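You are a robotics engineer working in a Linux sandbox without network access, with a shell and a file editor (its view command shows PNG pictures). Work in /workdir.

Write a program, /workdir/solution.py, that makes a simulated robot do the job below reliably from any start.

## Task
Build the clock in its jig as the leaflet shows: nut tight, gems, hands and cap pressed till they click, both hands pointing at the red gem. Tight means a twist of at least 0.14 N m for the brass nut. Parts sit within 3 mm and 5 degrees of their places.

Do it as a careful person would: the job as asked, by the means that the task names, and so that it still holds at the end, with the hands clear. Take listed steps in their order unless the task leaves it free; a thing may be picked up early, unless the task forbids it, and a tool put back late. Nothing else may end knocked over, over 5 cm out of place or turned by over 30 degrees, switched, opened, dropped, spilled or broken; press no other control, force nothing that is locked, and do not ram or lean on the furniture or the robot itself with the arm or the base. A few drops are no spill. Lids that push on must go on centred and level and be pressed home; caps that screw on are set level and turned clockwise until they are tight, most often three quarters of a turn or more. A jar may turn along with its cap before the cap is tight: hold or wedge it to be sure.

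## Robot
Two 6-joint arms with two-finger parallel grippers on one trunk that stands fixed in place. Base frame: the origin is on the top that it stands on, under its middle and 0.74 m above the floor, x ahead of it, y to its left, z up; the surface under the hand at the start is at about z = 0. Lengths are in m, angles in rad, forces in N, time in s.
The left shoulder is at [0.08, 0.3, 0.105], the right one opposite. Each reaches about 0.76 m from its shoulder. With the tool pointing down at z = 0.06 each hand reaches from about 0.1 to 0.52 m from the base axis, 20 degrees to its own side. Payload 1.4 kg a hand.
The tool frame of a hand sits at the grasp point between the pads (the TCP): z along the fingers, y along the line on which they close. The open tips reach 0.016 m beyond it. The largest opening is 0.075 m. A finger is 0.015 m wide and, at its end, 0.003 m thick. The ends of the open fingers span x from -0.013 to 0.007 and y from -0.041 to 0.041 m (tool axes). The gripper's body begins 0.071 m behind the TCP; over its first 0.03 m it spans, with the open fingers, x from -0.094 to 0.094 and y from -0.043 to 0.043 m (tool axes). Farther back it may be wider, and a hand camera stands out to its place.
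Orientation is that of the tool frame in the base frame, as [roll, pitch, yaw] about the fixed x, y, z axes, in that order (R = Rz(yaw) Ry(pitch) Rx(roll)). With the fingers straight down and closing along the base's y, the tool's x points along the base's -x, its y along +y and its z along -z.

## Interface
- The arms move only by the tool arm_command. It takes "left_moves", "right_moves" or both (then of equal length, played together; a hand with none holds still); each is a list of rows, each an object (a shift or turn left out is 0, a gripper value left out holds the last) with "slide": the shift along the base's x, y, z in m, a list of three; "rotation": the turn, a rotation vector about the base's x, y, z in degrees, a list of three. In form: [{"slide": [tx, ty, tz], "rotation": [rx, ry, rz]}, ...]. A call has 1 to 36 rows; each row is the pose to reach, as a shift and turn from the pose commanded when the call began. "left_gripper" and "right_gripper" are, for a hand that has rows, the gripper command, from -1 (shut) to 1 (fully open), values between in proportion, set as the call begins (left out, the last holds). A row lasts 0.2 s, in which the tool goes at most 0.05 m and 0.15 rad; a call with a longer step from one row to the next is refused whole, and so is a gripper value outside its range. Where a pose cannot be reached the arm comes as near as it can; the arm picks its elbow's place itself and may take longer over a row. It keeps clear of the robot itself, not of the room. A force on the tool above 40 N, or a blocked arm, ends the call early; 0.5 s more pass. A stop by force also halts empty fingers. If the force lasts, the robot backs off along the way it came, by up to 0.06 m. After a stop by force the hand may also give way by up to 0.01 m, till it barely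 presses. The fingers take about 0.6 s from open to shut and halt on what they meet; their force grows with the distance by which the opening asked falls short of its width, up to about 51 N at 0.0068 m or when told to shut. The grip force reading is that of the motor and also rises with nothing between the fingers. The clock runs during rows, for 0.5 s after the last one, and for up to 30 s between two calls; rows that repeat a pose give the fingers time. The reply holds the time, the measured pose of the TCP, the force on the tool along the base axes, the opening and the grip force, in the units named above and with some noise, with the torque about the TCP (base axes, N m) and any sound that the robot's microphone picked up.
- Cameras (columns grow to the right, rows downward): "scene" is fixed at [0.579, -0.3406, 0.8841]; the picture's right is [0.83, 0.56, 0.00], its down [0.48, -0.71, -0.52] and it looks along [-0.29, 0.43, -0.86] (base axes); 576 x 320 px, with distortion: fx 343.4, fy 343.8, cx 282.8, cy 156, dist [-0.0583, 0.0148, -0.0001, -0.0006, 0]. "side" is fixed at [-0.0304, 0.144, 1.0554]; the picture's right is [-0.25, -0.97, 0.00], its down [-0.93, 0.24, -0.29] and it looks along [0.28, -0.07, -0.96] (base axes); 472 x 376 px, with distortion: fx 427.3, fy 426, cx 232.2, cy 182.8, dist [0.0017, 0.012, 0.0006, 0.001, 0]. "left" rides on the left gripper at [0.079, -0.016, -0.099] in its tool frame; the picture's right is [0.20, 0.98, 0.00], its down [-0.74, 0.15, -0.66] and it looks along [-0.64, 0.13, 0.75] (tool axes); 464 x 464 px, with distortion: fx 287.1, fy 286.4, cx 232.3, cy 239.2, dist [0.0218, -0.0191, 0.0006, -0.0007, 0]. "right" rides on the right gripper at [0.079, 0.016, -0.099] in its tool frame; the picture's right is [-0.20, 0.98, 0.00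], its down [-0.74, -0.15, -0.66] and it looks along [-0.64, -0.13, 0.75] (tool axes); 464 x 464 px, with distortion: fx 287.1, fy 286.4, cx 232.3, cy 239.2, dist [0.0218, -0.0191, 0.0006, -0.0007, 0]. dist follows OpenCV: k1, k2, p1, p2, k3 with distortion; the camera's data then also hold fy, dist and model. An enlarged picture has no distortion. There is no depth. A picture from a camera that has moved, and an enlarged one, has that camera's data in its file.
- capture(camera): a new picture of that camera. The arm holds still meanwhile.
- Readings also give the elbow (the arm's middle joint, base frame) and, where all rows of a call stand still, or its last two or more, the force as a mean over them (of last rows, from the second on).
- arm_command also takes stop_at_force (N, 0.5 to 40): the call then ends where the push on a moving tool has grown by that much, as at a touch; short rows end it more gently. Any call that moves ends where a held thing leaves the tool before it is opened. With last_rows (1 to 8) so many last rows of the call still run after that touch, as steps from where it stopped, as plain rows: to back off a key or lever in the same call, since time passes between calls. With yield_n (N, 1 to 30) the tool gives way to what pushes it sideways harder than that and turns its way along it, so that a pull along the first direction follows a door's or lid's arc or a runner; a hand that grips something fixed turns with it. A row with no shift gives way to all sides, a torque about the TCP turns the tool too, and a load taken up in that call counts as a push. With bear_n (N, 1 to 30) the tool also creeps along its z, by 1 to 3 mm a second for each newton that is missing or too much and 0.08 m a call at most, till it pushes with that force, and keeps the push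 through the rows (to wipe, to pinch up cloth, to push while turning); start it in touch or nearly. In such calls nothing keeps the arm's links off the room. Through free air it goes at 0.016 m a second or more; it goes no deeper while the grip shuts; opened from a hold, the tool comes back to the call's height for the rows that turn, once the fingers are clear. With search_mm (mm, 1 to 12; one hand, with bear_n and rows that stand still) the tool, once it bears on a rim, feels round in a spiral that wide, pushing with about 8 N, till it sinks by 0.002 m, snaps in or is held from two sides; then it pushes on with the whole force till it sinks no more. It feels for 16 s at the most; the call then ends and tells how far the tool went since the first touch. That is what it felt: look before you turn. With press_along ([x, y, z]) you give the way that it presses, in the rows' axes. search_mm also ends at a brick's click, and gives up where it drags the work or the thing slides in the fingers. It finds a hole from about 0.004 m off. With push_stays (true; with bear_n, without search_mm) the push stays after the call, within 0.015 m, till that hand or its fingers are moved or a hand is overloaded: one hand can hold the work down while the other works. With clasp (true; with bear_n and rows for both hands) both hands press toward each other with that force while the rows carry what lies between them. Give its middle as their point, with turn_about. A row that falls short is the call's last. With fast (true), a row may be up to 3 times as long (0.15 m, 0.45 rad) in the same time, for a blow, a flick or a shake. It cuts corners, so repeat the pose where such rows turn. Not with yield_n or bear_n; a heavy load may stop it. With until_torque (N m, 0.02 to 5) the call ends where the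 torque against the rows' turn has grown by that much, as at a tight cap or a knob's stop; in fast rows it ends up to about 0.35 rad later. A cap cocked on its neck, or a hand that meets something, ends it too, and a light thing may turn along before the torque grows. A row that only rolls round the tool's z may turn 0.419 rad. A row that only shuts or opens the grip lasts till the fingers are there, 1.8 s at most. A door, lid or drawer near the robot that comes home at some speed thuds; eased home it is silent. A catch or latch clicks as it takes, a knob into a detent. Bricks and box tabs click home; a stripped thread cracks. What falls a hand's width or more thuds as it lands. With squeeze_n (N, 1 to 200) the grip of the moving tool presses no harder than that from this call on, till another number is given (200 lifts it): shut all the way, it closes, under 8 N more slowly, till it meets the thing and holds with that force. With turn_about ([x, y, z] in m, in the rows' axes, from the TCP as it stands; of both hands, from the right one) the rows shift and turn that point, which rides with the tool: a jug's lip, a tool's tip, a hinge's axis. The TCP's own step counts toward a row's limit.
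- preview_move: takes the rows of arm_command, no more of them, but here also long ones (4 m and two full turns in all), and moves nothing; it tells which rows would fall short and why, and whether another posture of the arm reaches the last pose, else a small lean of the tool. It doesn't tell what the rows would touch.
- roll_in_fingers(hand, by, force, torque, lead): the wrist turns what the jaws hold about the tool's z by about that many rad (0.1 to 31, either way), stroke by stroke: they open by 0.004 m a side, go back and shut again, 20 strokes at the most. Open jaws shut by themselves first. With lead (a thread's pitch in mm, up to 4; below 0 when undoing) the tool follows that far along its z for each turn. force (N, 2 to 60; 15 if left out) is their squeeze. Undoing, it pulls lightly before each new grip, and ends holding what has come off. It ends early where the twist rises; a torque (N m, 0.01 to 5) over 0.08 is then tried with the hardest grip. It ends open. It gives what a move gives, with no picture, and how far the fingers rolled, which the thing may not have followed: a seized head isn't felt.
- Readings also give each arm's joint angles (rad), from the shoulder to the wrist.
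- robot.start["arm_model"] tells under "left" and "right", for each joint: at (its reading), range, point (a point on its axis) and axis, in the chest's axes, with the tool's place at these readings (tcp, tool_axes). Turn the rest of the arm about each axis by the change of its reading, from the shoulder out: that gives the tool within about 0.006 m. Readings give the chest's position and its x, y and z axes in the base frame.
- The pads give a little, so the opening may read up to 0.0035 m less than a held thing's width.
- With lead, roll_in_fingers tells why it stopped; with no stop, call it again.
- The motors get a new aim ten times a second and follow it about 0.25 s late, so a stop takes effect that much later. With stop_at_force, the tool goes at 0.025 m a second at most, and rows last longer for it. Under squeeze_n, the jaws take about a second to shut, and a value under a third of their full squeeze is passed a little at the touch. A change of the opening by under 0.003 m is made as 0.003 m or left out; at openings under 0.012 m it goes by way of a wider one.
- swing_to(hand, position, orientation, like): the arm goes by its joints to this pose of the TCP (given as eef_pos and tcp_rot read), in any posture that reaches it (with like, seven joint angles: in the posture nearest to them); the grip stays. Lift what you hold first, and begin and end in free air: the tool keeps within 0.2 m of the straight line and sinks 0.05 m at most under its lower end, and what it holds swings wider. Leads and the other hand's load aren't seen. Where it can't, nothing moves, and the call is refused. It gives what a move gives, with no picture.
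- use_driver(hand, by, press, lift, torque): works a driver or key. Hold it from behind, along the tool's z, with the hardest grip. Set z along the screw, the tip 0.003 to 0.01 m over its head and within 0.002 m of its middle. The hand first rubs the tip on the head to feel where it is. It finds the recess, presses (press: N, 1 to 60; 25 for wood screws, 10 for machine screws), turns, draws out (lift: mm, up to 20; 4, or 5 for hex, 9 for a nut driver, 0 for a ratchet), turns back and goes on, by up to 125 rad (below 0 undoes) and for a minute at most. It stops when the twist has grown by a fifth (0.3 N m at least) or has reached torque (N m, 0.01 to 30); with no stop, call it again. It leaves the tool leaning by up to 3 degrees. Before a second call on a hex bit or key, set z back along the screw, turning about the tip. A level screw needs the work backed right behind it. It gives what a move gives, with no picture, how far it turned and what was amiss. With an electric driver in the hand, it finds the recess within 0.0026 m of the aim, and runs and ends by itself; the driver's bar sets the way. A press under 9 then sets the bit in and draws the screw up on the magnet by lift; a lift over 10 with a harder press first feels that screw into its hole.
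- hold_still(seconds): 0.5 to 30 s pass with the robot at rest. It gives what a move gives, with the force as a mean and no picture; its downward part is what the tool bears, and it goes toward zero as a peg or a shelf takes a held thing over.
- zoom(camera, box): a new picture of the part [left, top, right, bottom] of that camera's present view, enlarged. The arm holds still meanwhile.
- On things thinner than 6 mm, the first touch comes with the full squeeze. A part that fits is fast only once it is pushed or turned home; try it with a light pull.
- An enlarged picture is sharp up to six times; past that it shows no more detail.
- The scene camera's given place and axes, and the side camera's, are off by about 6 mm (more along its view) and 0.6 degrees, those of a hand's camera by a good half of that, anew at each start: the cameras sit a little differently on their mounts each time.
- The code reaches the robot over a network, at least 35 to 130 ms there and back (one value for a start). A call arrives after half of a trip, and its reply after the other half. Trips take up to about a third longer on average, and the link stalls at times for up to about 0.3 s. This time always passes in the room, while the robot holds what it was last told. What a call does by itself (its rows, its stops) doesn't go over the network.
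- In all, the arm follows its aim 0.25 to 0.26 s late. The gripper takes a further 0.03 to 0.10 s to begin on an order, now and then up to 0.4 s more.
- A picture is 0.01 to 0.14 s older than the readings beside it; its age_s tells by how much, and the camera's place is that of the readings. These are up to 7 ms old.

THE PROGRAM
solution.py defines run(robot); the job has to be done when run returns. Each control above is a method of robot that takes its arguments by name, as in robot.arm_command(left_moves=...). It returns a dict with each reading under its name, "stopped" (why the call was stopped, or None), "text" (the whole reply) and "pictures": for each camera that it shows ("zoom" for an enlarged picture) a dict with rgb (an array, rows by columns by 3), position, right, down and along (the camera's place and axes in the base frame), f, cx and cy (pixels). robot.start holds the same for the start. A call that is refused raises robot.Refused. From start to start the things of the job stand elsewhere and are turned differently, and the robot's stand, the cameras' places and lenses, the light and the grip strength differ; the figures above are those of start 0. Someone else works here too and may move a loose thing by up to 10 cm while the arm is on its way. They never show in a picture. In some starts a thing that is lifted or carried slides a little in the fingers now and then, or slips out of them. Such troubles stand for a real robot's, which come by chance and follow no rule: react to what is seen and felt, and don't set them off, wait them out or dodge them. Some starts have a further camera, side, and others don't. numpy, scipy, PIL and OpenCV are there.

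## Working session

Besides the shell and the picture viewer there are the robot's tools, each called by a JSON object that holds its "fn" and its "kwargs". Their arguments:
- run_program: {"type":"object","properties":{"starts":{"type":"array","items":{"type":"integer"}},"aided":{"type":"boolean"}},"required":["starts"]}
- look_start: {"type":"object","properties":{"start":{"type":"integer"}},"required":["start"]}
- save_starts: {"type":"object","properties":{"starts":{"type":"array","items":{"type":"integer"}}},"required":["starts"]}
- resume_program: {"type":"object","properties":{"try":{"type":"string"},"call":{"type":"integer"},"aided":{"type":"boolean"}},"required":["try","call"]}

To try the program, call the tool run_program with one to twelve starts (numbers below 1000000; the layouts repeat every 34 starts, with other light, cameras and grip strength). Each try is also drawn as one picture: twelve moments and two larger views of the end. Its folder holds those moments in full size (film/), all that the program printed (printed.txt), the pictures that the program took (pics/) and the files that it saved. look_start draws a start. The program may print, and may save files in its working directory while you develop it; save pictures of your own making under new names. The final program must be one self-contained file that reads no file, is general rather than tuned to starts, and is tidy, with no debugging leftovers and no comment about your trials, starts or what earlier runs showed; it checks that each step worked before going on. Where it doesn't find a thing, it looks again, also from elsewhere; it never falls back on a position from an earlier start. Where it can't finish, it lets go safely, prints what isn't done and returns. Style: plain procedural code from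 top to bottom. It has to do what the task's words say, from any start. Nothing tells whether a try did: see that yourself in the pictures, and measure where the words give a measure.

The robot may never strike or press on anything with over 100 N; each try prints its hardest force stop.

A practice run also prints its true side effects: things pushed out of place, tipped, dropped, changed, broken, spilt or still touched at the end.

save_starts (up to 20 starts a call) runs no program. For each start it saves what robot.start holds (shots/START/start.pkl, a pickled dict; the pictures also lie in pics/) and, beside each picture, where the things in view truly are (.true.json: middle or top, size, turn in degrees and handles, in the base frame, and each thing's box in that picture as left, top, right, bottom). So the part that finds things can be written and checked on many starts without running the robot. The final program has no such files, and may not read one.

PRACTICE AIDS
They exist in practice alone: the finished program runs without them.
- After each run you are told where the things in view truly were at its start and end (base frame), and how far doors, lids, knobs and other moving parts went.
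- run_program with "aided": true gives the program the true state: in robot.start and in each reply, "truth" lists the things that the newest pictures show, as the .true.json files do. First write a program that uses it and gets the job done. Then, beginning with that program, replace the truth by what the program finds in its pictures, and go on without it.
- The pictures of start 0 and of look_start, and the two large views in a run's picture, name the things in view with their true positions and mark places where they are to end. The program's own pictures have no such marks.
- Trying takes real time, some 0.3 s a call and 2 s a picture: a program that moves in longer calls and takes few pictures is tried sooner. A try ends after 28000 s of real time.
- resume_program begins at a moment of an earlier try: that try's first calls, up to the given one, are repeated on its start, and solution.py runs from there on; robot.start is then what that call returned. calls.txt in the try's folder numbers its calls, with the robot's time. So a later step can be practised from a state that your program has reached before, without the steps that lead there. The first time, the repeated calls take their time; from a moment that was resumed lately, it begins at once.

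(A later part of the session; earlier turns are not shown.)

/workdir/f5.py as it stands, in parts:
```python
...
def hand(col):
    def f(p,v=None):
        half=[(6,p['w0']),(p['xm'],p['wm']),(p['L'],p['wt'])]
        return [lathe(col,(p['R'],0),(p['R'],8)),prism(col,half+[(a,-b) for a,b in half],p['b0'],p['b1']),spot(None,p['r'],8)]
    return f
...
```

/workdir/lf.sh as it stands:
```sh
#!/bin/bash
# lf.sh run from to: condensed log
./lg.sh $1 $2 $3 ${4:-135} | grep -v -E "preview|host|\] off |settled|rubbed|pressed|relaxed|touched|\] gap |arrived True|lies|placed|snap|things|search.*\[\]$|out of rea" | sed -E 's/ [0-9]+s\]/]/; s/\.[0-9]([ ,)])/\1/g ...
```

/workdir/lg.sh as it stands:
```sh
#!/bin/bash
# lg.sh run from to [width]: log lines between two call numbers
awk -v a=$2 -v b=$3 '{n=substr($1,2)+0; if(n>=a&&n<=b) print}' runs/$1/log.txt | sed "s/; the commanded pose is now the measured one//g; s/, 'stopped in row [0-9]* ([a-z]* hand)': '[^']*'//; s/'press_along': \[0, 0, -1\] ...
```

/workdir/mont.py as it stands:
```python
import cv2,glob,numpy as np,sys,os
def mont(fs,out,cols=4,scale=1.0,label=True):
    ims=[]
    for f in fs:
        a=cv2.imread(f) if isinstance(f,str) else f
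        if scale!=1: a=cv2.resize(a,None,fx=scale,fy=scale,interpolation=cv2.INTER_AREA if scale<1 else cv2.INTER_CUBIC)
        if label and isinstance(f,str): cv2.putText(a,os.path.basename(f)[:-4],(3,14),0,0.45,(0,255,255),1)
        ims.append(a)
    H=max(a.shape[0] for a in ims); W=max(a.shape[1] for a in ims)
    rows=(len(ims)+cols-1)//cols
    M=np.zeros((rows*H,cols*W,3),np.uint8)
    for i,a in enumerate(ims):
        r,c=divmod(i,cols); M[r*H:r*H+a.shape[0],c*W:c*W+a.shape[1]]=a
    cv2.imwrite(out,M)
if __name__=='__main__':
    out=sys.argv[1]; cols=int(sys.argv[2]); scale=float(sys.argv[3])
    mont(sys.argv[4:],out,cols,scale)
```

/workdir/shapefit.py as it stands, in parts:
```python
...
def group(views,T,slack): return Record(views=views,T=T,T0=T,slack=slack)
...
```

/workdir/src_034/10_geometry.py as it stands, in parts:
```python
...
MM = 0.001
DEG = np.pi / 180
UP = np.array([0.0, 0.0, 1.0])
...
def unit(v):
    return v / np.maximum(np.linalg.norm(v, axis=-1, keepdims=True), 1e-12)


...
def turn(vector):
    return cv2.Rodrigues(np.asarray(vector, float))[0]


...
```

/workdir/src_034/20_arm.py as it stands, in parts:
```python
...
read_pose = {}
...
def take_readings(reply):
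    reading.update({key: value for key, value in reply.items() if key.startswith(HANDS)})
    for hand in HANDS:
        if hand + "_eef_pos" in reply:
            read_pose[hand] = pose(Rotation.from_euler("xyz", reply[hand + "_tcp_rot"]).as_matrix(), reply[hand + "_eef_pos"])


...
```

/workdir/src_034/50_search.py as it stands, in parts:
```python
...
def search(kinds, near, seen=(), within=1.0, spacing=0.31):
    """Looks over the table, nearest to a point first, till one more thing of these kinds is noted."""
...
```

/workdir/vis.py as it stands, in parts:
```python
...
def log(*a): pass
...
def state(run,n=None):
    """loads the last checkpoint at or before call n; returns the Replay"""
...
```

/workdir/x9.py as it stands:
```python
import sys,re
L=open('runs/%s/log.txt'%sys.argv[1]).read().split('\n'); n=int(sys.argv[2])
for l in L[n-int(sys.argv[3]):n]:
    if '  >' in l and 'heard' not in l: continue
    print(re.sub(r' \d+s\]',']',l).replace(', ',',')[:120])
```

```bash
cd /workdir && python3 x9.py 034_start18 324 24; echo; python3 x9.py 034_start22 308 22; echo; python3 x9.py 034_start26 196 22; echo; python3 x9.py 034_start25 211 36
```

```text
[513] gauge right [0.7,3.4,4.5] [-2.4,-1.0,3.2]
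[515] host dial q 0.41 r[-0.1,-0.0,0.1] s[-0.0,-0.4,0.1]
[516] in hand green gem q 0.58 s 0.58 r[0.3,0.1,-0.0] s[0.4,0.0,-0.6] [-5.5,0.0,15.9]
[516] off [0.5,6.3,7.2] 0.94
[518] settled [-0.8,1.2,11.2]
[519] host dial q 0.46 r[0.1,-0.1,-0.0] s[-0.1,-0.2,1.0]
[520] in hand green gem q 0.58 s 0.57 r[0.1,0.1,-0.1] s[0.2,0.1,-0.2] [-5.6,0.0,16.0]
[520] off [0.7,-1.6,10.2] 0.39
[522] settled [-1.0,0.0,7.0]
[523] touched at [0.0,-2.1,2.5] [-3.2,1.4,4.8]
[524] rubbed to [0.6,-1.2,1.9] [-3.1,-2.9,7.0]
[525] pressed to [7.7,-4.7,-5.5] [-16.1,0.9,26.9]
[526] relaxed to [4.9,-1.0,-0.0] [-0.4,-4.0,1.4]
[527] rubbed to [2.3,-0.7,-0.4] [-0.9,-3.1,5.0]
[528] pressed to [7.0,-4.3,-5.9] [-13.3,1.5,27.6]
[529] relaxed to [3.8,-0.9,-0.5] [-0.1,-3.7,3.1]
[530] rubbed to [0.5,-0.6,-0.2] [0.1,-0.7,5.3]
[531] pressed to [5.3,-3.8,-6.3] [-12.0,0.8,27.2]
[532] relaxed to [0.5,0.4,-0.3] [-0.1,-3.4,3.8]
[533] host dial q 0.42 r[0.1,0.4,0.0] s[-4.1,2.9,-2.4]
[534] in hand green gem q 0.65 s 0.8 r[-0.1,-39.7,-0.7] s[-2.5,0.1,-4.4] [-6.5,0.1,14.0]
[534] no click at [2.0,-3.8,4.3]
[535] TROUBLE in set_in the green gem does not find its way in True
[535] TROUBLE green gem the green gem does not find its way in

[538] gap green gem 7 16.3
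[539] gap green gem 200 16.3
[541] in hand green gem q 0.64 s 0.67 r[7.8,-2.9,0.4] s[1.4,-0.5,-2.3] [1.7,0.0,11.6]
[543] host dial q 0.45 r[0.1,-0.2,-0.1] s[0.4,-0.5,-0.2]
[544] in hand green gem q 0.68 s 0.68 r[2.3,-0.4,0.2] s[0.5,-0.5,-0.9] [1.0,-0.0,12.5]
[544] off [-1.4,-1.0,16.5] 2.79
[546] settled [0.7,0.6,5.7]
[547] touched at [1.0,0.3,1.6] [1.6,-1.7,5.2]
[548] rubbed to [0.5,0.1,1.5] [-0.3,0.7,4.9]
[549] pressed to [0.7,2.5,-2.9] [1.8,-4.3,27.9]
[550] relaxed to [1.2,-0.5,4.3] [-2.1,0.6,-0.3]
[551] rubbed to [0.9,0.1,1.6] [0.6,-0.6,5.2]
[552] pressed to [0.3,2.6,-3.0] [4.0,-4.8,28.5]
[553] relaxed to [0.6,-0.5,4.0] [-1.7,0.3,-0.6]
[554] rubbed to [0.2,0.4,1.3] [2.2,-2.2,6.4]
[555] pressed to [-0.1,2.5,-2.9] [3.6,-4.2,28.1]
[556] relaxed to [0.0,-0.1,4.2] [-0.5,1.3,-0.4]
[557] host dial q 0.44 r[-0.1,0.1,-0.0] s[0.0,0.8,0.2]
[558] in hand green gem q 0.76 s 0.8 r[-0.7,0.9,0.1] s[1.1,-0.2,-1.4] [0.7,-0.0,12.9]
[558] no click at [-0.2,-1.3,3.6]
[559] TROUBLE in set_in the green gem does not find its way in True
[559] TROUBLE green gem the green gem does not find its way in

[357] arrived True r[-0.1,0.1,-0.1] s[-0.1,-0.7,0.4]
[358] gap blue gem 7 16.2
[359] gap blue gem 200 15.6
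[361] in hand blue gem q 0.74 s 0.81 r[-8.7,-3.7,-0.6] s[-0.7,0.7,-2.9] [-0.4,0.1,10.8]
[364] host dial q 0.63 r[-0.3,0.1,-0.0] s[-0.9,-1.6,0.4]
[365] in hand blue gem q 0.72 s 0.67 r[-1.9,-0.0,-0.4] s[1.1,0.1,-1.4] [0.1,0.2,10.2]
[365] off [-1.2,1.9,16.7] 2.46
[367] settled [-0.1,0.6,5.6]
[368] touched at [-0.1,-0.3,3.4] [3.4,1.4,12.1]
[369] pressed to [-2.9,-0.6,-0.2] [5.1,2.4,28.4]
[370] relaxed to [1.6,-0.8,6.7] [-2.3,0.5,-0.9]
[371] rubbed to [0.0,-0.6,3.9] [0.0,0.1,6.9]
[372] pressed to [-1.8,-0.7,-0.7] [4.8,1.3,29.3]
[373] relaxed to [1.1,-1.0,7.1] [-0.7,0.3,0.7]
[374] rubbed to [-0.5,0.3,3.8] [1.9,-0.8,6.7]
[375] pressed to [-2.8,-0.6,-0.5] [4.4,1.6,28.4]
[376] relaxed to [-1.1,0.4,7.1] [-0.9,1.6,-0.5]
[377] host dial q 0.6 r[0.0,-0.2,-0.2] s[-0.6,0.1,0.3]
[378] in hand blue gem q 0.67 s 0.57 r[4.9,-0.0,0.4] s[0.6,-0.5,-1.3] [0.2,0.2,9.6]
[378] no click at [-0.4,0.1,7.9]
[379] TROUBLE in set_in the blue gem does not find its way in True
[379] TROUBLE blue gem the blue gem does not find its way in

[384] off [5.3,-1.1,15.0] 10.3
[385] settled [-0.4,-1.0,12.5]
[386] host dial q 0.62 r[-0.2,0.1,0.1] s[0.3,0.7,-0.1]
[387] in hand red gem q 0.76 s 0.73 r[-2.6,-0.5,0.6] s[0.9,0.1,-1.3] [4.5,0.2,8.9]
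[387] off [0.6,-0.3,14.0] 3.73
[388] settled [-0.0,0.1,11.5]
[389] host dial q 0.62 r[-0.0,0.0,0.1] s[-0.0,0.7,-0.3]
[390] in hand red gem q 0.74 s 0.7 r[-0.4,0.2,0.5] s[0.3,-0.0,-0.3] [4.8,0.2,8.6]
[390] off [0.1,0.7,12.1] 0.37
[396] settled [1.2,0.2,7.3]
[402] host dial q 0.59 r[0.3,0.2,-0.2] s[-1.8,-0.2,0.0]
[403] in hand red gem q 0.74 s 0.7 r[0.2,0.3,0.2] s[0.3,-0.0,-0.4] [5.1,0.2,8.2]
[403] gauge left [5.9,-2.4,8.2] [2.6,-0.1,3.1]
[405] host dial q 0.6 r[-0.2,-0.3,0.0] s[0.9,-0.8,0.4]
[406] in hand red gem q 0.7 s 0.69 r[-0.1,0.2,0.7] s[2.6,-0.4,-3.3] [5.1,0.1,8.1]
[406] off [10.6,-5.1,6.9] 2.24
[408] settled [0.4,-0.6,13.0]
[409] host dial q 0.62 r[-0.1,0.0,-0.0] s[0.4,-0.6,-0.1]
[410] in hand red gem q 0.78 s 0.69 r[0.1,-0.3,-0.5] s[2.4,-0.4,-3.1] [5.0,0.1,8.2]
[410] off [0.6,-1.1,13.0] 0.13
[412] settled [0.5,-0.1,6.4]
[413] touched at [0.6,2.4,5.1] [1.4,1.8,4.2]
[414] rubbed to [0.6,2.2,4.4] [0.0,0.5,5.7]
[415] pressed to [3.0,3.1,0.1] [1.6,7.5,29.1]
[416] relaxed to [-1.9,1.0,5.7] [-3.4,0.7,-0.4]
[417] rubbed to [-1.0,1.1,4.5] [-1.9,0.0,7.4]
[418] pressed to [1.5,1.5,-0.0] [1.8,7.4,28.4]
[419] relaxed to [-0.2,-0.3,5.5] [-2.7,-0.8,0.1]
[420] rubbed to [0.5,1.8,4.9] [1.8,1.4,6.5]
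[421] pressed to [2.9,2.4,0.4] [1.9,6.3,28.1]
[422] relaxed to [0.0,0.3,5.5] [-2.6,0.2,-0.7]
[423] host dial q 0.63 r[0.1,0.0,-0.4] s[-0.0,0.2,-0.0]
[424] in hand red gem q 0.74 s 0.7 r[0.5,0.4,-0.2] s[2.6,-0.4,-3.3] [5.1,0.1,8.1]
[424] no click at [-0.3,-0.3,5.7]
[425] TROUBLE in set_in the red gem does not find its way in True
[425] TROUBLE red gem the red gem does not find its way in
```

```bash
cd /workdir && cat > x10.py <<'E'
# true vs estimated offsets of gems at the first touch
from vis import *
import re
rows=[]
for d in sorted(glob.glob('runs/%s_start*'%sys.argv[1])):
    run=d[5:]; R=state(run); L=open(d+'/log.txt').read().split('\n'); kind=None; out=[]; dial=None
    for c in R.calls:
        for t in (c[2].get('truth') or []) if isinstance(c[2],dict) else []:
            if t['name']=='clock dial': dial=t
    for j,l in enumerate(L):
        m=re.search(r'\] inspect (left|right) ',l)
        if m: hand=m.group(1)
        m=re.search(r'\] in hand ([a-z ]+?) q',l)
        if m: kind=m.group(1)
        m=re.search(r'^\[(\d+) .*\] touched at \[(.*?)\]',l)
        if m and 'gem' in kind:
            n=int(m.group(1)); est=np.array(eval(m.group(2))); r=R.calls[n-1][2]; take_readings(r); P=read_pose[hand]
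            tr=[t for t in r.get('truth') or [] if t['name']==kind and t['centre'][2]>0.045 and np.linalg.norm(np.array(t['centre'][:2])-P[:2,3])<0.035]
            if not tr: continue
            t=min(tr,key=lambda t:np.linalg.norm(np.array(t['centre'][:2])-P[:2,3]))
            holes=np.array([np.array(dial['centre'])+turn(UP*((dial['yaw']+90)*DEG-h*np.pi/6))@[.076,0,0] for h in range(12)])
            o=(np.array(t['centre'])-holes)[:,:2]; o=o[np.linalg.norm(o,axis=1).argmin()]/MM
            a=unit(-P[:2,0]); e=o-est[:2]
            res=''
            for k in L[j+1:j+16]:
                if 'rubbed' in k: res+='r'
                if 'pressed to' in k: res+='p'
                if 'no click' in k: res+='X'
                if 'lies' in k or 'TROUBLE' in k: break
            out.append('%s(%.0f,%.0f)z%.0f%s'%(hand[0],e@a,e@[-a[1],a[0]],t['centre'][2]*1000-49,res)); rows.append((e@a,e@[-a[1],a[0]],*o))
    print(run[4:],*out)
rows=np.array(rows); print(len(rows),rows.mean(0),rows.std(0))
E
python3 x10.py 034
```

```text
start11
start13 l(-4,-1)z4rprp l(-0,1)z1p r(-0,-1)z1rp l(-0,2)z2prprpX l(-1,-1)z1p
start14 r(-1,-1)z1p l(-1,-0)z1p r(1,-1)z0r l(0,1)z1p l(-0,-1)z1p l(-2,-0)z1p l(-1,-1)z1p l(-0,-3)z4rprprpX l(-0,-0)z1p r(-1,0)z1rp r(1,-2)z1rp
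start18 l(-2,-1)z1p l(-3,2)z1p l(1,2)z1rp l(1,-1)z1prprpX r(-2,2)z4rprprpX l(1,-1)z1p l(-5,3)z4rprprp l(-0,-0)z1p r(-1,-0)z4prprpX
start21 l(3,-2)z1p l(-2,2)z1p l(2,-2)z3prp l(-0,0)z1rp l(-1,-2)z1prprpX l(0,-1)z1p l(1,1)z1p l(-1,0)z1rp
start22 l(1,2)z1p l(-3,1)z1rprprp l(-3,2)z1rprprpX l(-2,2)z1p l(1,1)z4rprp l(-2,2)z1prprpX l(-4,1)z1rp l(1,0)z1p l(-3,-1)z3rprprpX
start23 l(-0,0)z0r l(-2,0)z1rp l(-0,-1)z1p l(-3,-1)z4rprp l(-1,-1)z3prp l(-0,-2)z1p l(-2,-1)z1rp l(-1,0)z1p
start24 r(2,-3)z4rp l(0,1)z1prprpX l(1,-1)z1p l(-1,-1)z0r l(-2,-0)z3prprpX l(0,-0)z0 r(1,-1)z1rp l(0,-2)z4rp
start25 l(0,-1)z1p l(1,-2)z1rp l(2,0)z1p l(-1,-1)z0 l(-2,4)z4rprp l(0,-1)z1rp l(-0,1)z1prprpX l(0,3)z3prprpX l(-1,0)z1p
start26 l(-1,0)z1p l(-0,1)z3prprpX l(-0,1)z3prprpX l(-1,2)z1p l(-2,1)z4prp l(-0,1)z2prprpX l(-1,-0)z1prprpX l(-1,-0)z1p l(-1,-0)z1prprpX
start33 l(-1,-1)z1rp l(-1,-0)z1prprpX l(0,1)z2prprp l(1,0)z0 l(0,-1)z1p l(-1,-2)z4rprp l(-2,-2)z4rprp l(-0,0)z1p
start5 l(-1,2)z1p l(0,-1)z0prprpX l(1,0)z1p l(-2,-1)z4rprp l(-2,2)z1p l(-0,0)z1rp l(-2,-0)z1p l(-0,-0)z1prprpX
92 [-0.62 -0.03 -0.52  0.22] [1.36 1.39 1.18 1.42]
```

```bash
cd /workdir && grep CHECKPOINT runs/034_start13/log.txt | tail -1; n=$(grep CHECKPOINT runs/034_start13/log.txt | tail -1 | sed 's/^\[\([0-9]*\).*/\1/'); ./lf.sh 034_start13 $n 1100 150 | grep -v "^\[[0-9]*\]   >" | head -40; grep "survey" runs/034_start13/log.txt | head -1 | tr ')' '\n' | grep gem | tr -d "'(" | tr '\n' ' '
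```

```text
[529 1902s] CHECKPOINT green gem
[529] CHECKPOINT green gem
[531] search ['green gem','gem'] [360,8,0.0] 1 [('green gem','(341 20 4 y14 t30)')]
[553] search ['green gem','gem'] [240,-71,12.0] 1 [('green gem','(332 14 13 y9 t30)')]
[553] plan green gem (332 14 13 y9 t30) left (337 13 32 y22 t172) lean -30 direct True rough False 1.77 gap 22.0
[559] inspect left green gem (341 21 4 y12 t31) q 0.86 s 0.65 moved [9,7,-8.6] sunk -0.48
[578] search ['green gem','gem'] [280,8,0.0] 1 [('green gem','(333 21 13 y13 t31)')]
[578] plan green gem (333 21 13 y13 t31) left (335 21 27 y90 t180) lean 0 direct False rough True 2.63 gap 33.0
[581] inspect failed green gem None
[582] inspect failed green gem (0.7981882154237027,np.float64(0.735224551608227))
[602] search ['green gem','gem'] [200,8,0.0] 1 [('green gem','(330 22 13 y18 t31)')]
[602] plan green gem (330 22 13 y18 t31) left (332 22 27 y90 t180) lean 0 direct False rough True 2.88 gap 33.0
[604] inspect failed green gem None
[605] inspect failed green gem (0.8077047138011706,np.float64(0.7549550144893483))
[723] search ['green gem','gem'] [240,8,0.0] 1 [('green gem','(332 22 13 y11 t31)')]
[723] plan green gem (332 22 13 y11 t31) left (334 22 27 y90 t180) lean 0 direct False rough True 3.13 gap 33.0
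[725] inspect failed green gem None
[726] inspect failed green gem (0.8027949894642713,np.float64(0.7405659155303917))
[732] search ['green gem','gem'] [360,-31,0.0] 1 [('green gem','(336 14 13 y12 t30)')]
[732] plan green gem (336 14 13 y12 t30) left (341 14 32 y25 t172) lean -30 direct False rough False 2.22 gap 22.0
[738] inspect left green gem (341 22 4 y12 t31) q 0.86 s 0.64 moved [5,7,-8.6] sunk -0.49
[741] search ['green gem','gem'] [360,8,0.0] 1 [('green gem','(341 19 4 y16 t30)')]
[748] TROUBLE green gem the green gem could not be gripped
[781] search ['green gem','gem'] [320,-111,12.0] 1 [('green gem','(335 10 13 y11 t31)')]
[781] plan green gem (335 10 13 y11 t31) left (340 11 32 y-168 t179) lean 30 direct True rough False 0.97 gap 22.0
[784] inspect left green gem (340 18 5 y13 t30) q 0.83 s 0.89 moved [5,7,-8.0] sunk -1.05
[830] search ['green gem','gem'] [320,-151,12.0] 1 [('green gem','(334 9 13 y11 t30)')]
[830] plan green gem (334 9 13 y11 t30) left (340 10 32 y-168 t179) lean 30 direct True rough False 1.35 gap 25.0
[835] inspect left green gem (341 19 4 y14 t30) q 0.83 s 0.88 moved [6,9,-8.5] sunk -0.58
[858] search ['green gem','gem'] [240,-71,12.0] 1 [('green gem','(332 13 13 y15 t30)')]
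[858] plan green gem (332 13 13 y15 t30) right (329 12 27 y-164 t150) lean 60 direct False rough False 2.54 gap 22.0
[861] inspect right green gem (339 20 3 y14 t31) q 0.69 s 0 moved [7,7,-9.5] sunk 0.38
[876] search ['green gem','gem'] [240,8,0.0] 1 [('green gem','(331 21 13 y12 t31)')]
[876] plan green gem (331 21 13 y12 t31) right (333 15 28 y-90 t145) lean 35 direct False rough True 3.28 gap 33.0
[881] inspect right green gem (339 20 4 y10 t30) q 0.78 s 0.73 moved [8,-1,-8.5] sunk -0.58
[894] search ['green gem','gem'] [200,88,0.0] 1 [('gem','(441 58 4 y-37 t31)')]
[894] plan gem (441 58 4 y-37 t31) left (439 57 21 y153 t163) lean 45 direct False rough False 2.35 gap 25.0
[896] inspect failed gem None
[897] inspect failed gem None
[921] search ['green gem','gem'] [240,-71,12.0] 1 [('green gem','(331 14 13 y4 t30)')]
[921] plan green gem (331 14 13 y4 t30) left (329 11 27 y-165 t154) lean 55 direct False rough False 2.81 gap 22.0
, pink gem, 236.3 -86.2 12.0 y-5.0 t0.2 , green gem, 236.0 -126.5 12.0 y0.2 t0.2 , red gem, 277.7 -127.3 12.0 y-10.8 t0.2 , pink gem, 161.7 -133.2 4.0 y5.2 t0.3 , green gem, 341.7 20.2 4.1 y17.3 t30.9 , pink gem, 316.0 -130.3 12.0 y-0.7 t0.3 , blue gem, 318.3 -88.1 12.0 y-3.1 t0.1 , blue gem, 161.9 -82.3 4.0 y0.4 t0.2 , blue gem, 95.2 50.0 4.1 y97.9 t31.0 , green gem, 199.4 59.2 4.1 y-127.3 t31.0 , green gem, 75.8 -32.1 4.1 y31.5 t30.9 , pink gem, 154.8 24.2 4.0 y3.1 t0.0 
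```

```bash
cd /workdir && n=$(grep CHECKPOINT runs/034_start33/log.txt | tail -1 | sed 's/^\[\([0-9]*\).*/\1/'); ./lf.sh 034_start33 $n 1100 150 | grep -v "^\[[0-9]*\]   >" | head -14; grep "survey" runs/034_start33/log.txt | head -1 | tr ')' '\n' | grep -v gem | tr -d "'(" | tr '\n' ' '; echo; echo; n=$(grep CHECKPOINT runs/034_start18/log.txt | tail -1 | sed 's/^\[\([0-9]*\).*/\1/'); ./lg.sh 034_start18 $n 1100 150 | head -14
```

```text
[684] CHECKPOINT pink gem
[686] search ['hour hand'] [520,70,38.6] 1 [('hour hand','(494 77 18 y-92 t0)')]
[688] search ['hour hand'] [480,70,8.0] 1 [('hour hand','(492 76 18 y-92 t0)')]
[870] search ['hour hand'] [520,-9,0.0] 1 [('hour hand','(491 77 18 y-91 t0)')]
[906] search ['hour hand'] [360,30,0.0] 1 [('hour hand','(491 77 18 y-92 t0)')]
[1024] search ['hour hand'] [400,230,44.8] 1 [('hour hand','(491 77 18 y-91 t0)')]
[1059] search ['hour hand'] [360,30,0.0] 1 [('hour hand','(491 77 18 y-91 t0)')]
[41 308s] survey [base, 331.3 228.8 0.0 y-0.8 t0.0  , tray, 283.3 -6.4 0.0 y-0.8 t0.0  , dial, 350.9 503.2 30.0 y-16.7 t0.0  , board, 462.3 -11.4 0.0 y-1.6 t0.0    , rubber washer, 431.8 73.3 18.0 y-2.2 t0.0  , cap, 427.6 -74.5 18.0 y-1.1 t0.4    , steel washer, 430.6 23.7 18.0 y-1.6 t0.2         , hour hand, 501.0 77.4 8.0 y-91.9 t0.1   , minute hand, 487.8 -22.0 18.0 y-91.6 t0.1  , nut, 428.7 -25.4 18.0 y-1.2 t0.2  ] 

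[949 3428s] lies minute hand (-0.5 0.6 1.4 y0.5 t0.8) 0.76 0.41
[949 3428s] CHECKPOINT minute hand
[949 3429s] plan cap (402.3 -153.2 18.0 y-2.1 t0.1) right (402.5 -153.3 36.2 y157.2 t179.9) lean 0.0 direct False rough False 1.02 gap 28.0
[954 3445s] inspect right cap (409.6 -154.0 8.4 y-12.0 t0.2) q 0.54 s 0.74 moved [7.3,-0.8,-9.6] sunk -0.39
[954 3446s] plan cap (409.6 -154.0 8.0 y-12.0 t0.2) right (409.9 -154.0 26.2 y164.5 t179.8) lean 0.0 direct False rough False 0.85 gap 28.0
[956 3453s] inspect right cap (408.9 -153.4 8.8 y-3.0 t0.4) q 0.55 s 0.74 moved [-0.7,0.6,0.8] sunk -0.78
[958 3459s] arrived True r[0.1,0.3,-0.3] s[-0.3,0.8,0.7]
[959 3461s] gap cap 7 12.5
[960 3463s] gap cap 200 11.7
[962 3466s] in hand cap q 0.74 s 0.71 r[-0.2,-0.2,-0.1] s[2.7,-0.2,-5.1] [3.4,-0.3,8.5]
[962 3468s] TROUBLE cap there is no room to lay the cap down
[963 3476s] TROUBLE cap there is no room to lay the cap down
[964 3483s] TROUBLE cap there is no room to lay the cap down
[965 3489s]   > arm_command {} {'right hand out of re': 'int 4 at its end (1 is at the shoulder); short by 0.012 m and 0.0 rad)'}
```

```bash
cd /workdir; ls; wc -l src/*
```

```text
__pycache__
a1.py
a2.py
a3.py
a4.py
a5.py
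a6.py
a7.py
a8.py
blob.py
c1.py
c2.py
cam0.py
cl
cov.py
d.pkl
d1.py
d2.py
dev.py
e1.py
e2.py
e3.py
e4.py
e5.py
ed.py
exp.py
exp1.py
f1.py
f2.py
f3.py
f4.py
f5.py
f6.py
f7.py
g1.py
g2.py
g3.py
g4.py
g5.py
g6.py
guard.py
h1.py
h2.py
i1.py
i10.py
i2.py
i3.py
i4.py
i5.py
i6.py
i7.py
i8.py
i9.py
ids.pkl
j1.py
j2.py
k1.py
k2.py
k3.py
k4.py
k5.py
k6.py
k7.py
k8.py
lf.sh
lg.sh
lib0.py
lint.py
log.txt
m1.py
m2.py
meta.pkl
mk.sh
mont.py
none.py
p1.py
p2.py
p3.py
p4.py
p5.py
p6.py
pics
plot.py
q1.py
q2.pkl
q2.py
q3.py
q4.npy
q4.py
q5.py
q6.py
q7.py
q8.py
r1.pkl
r1.py
r2.py
r3.py
replay.py
res.py
res1.pkl
res2.pkl
res3.pkl
res4.pkl
runs
s1.py
s2.py
sc.npy
sc.py
sc2.npy
sc2.py
shapefit.py
shots
solution.py
src
src_031
src_033
src_034
src_old
start0
stats.pkl
t1.py
t2.py
t3.py
t4.py
t5.py
t6.py
t7.py
tab.py
tab2.py
u1.py
u2.py
u3.py
u4.py
u5.py
u6.py
u7.py
v
vis.py
w1.py
w2.py
w3.py
w4.py
w5.py
w6.py
w7.py
x1.py
x10.py
x2.py
x3.py
x4.py
x5.py
x6.py
x7.py
x8.py
x9.py
    90 src/10_geometry.py
    40 src/15_shapes.py
    46 src/16_parts.py
   137 src/20_arm.py
   305 src/30_vision.py
    66 src/35_table.py
   142 src/37_moving.py
   110 src/40_survey.py
   215 src/45_small.py
    86 src/50_search.py
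   160 src/60_plan.py
   252 src/70_handle.py
   290 src/72_install.py
   176 src/75_dial.py
    55 src/80_nut.py
    69 src/90_job.py
  2239 total
```

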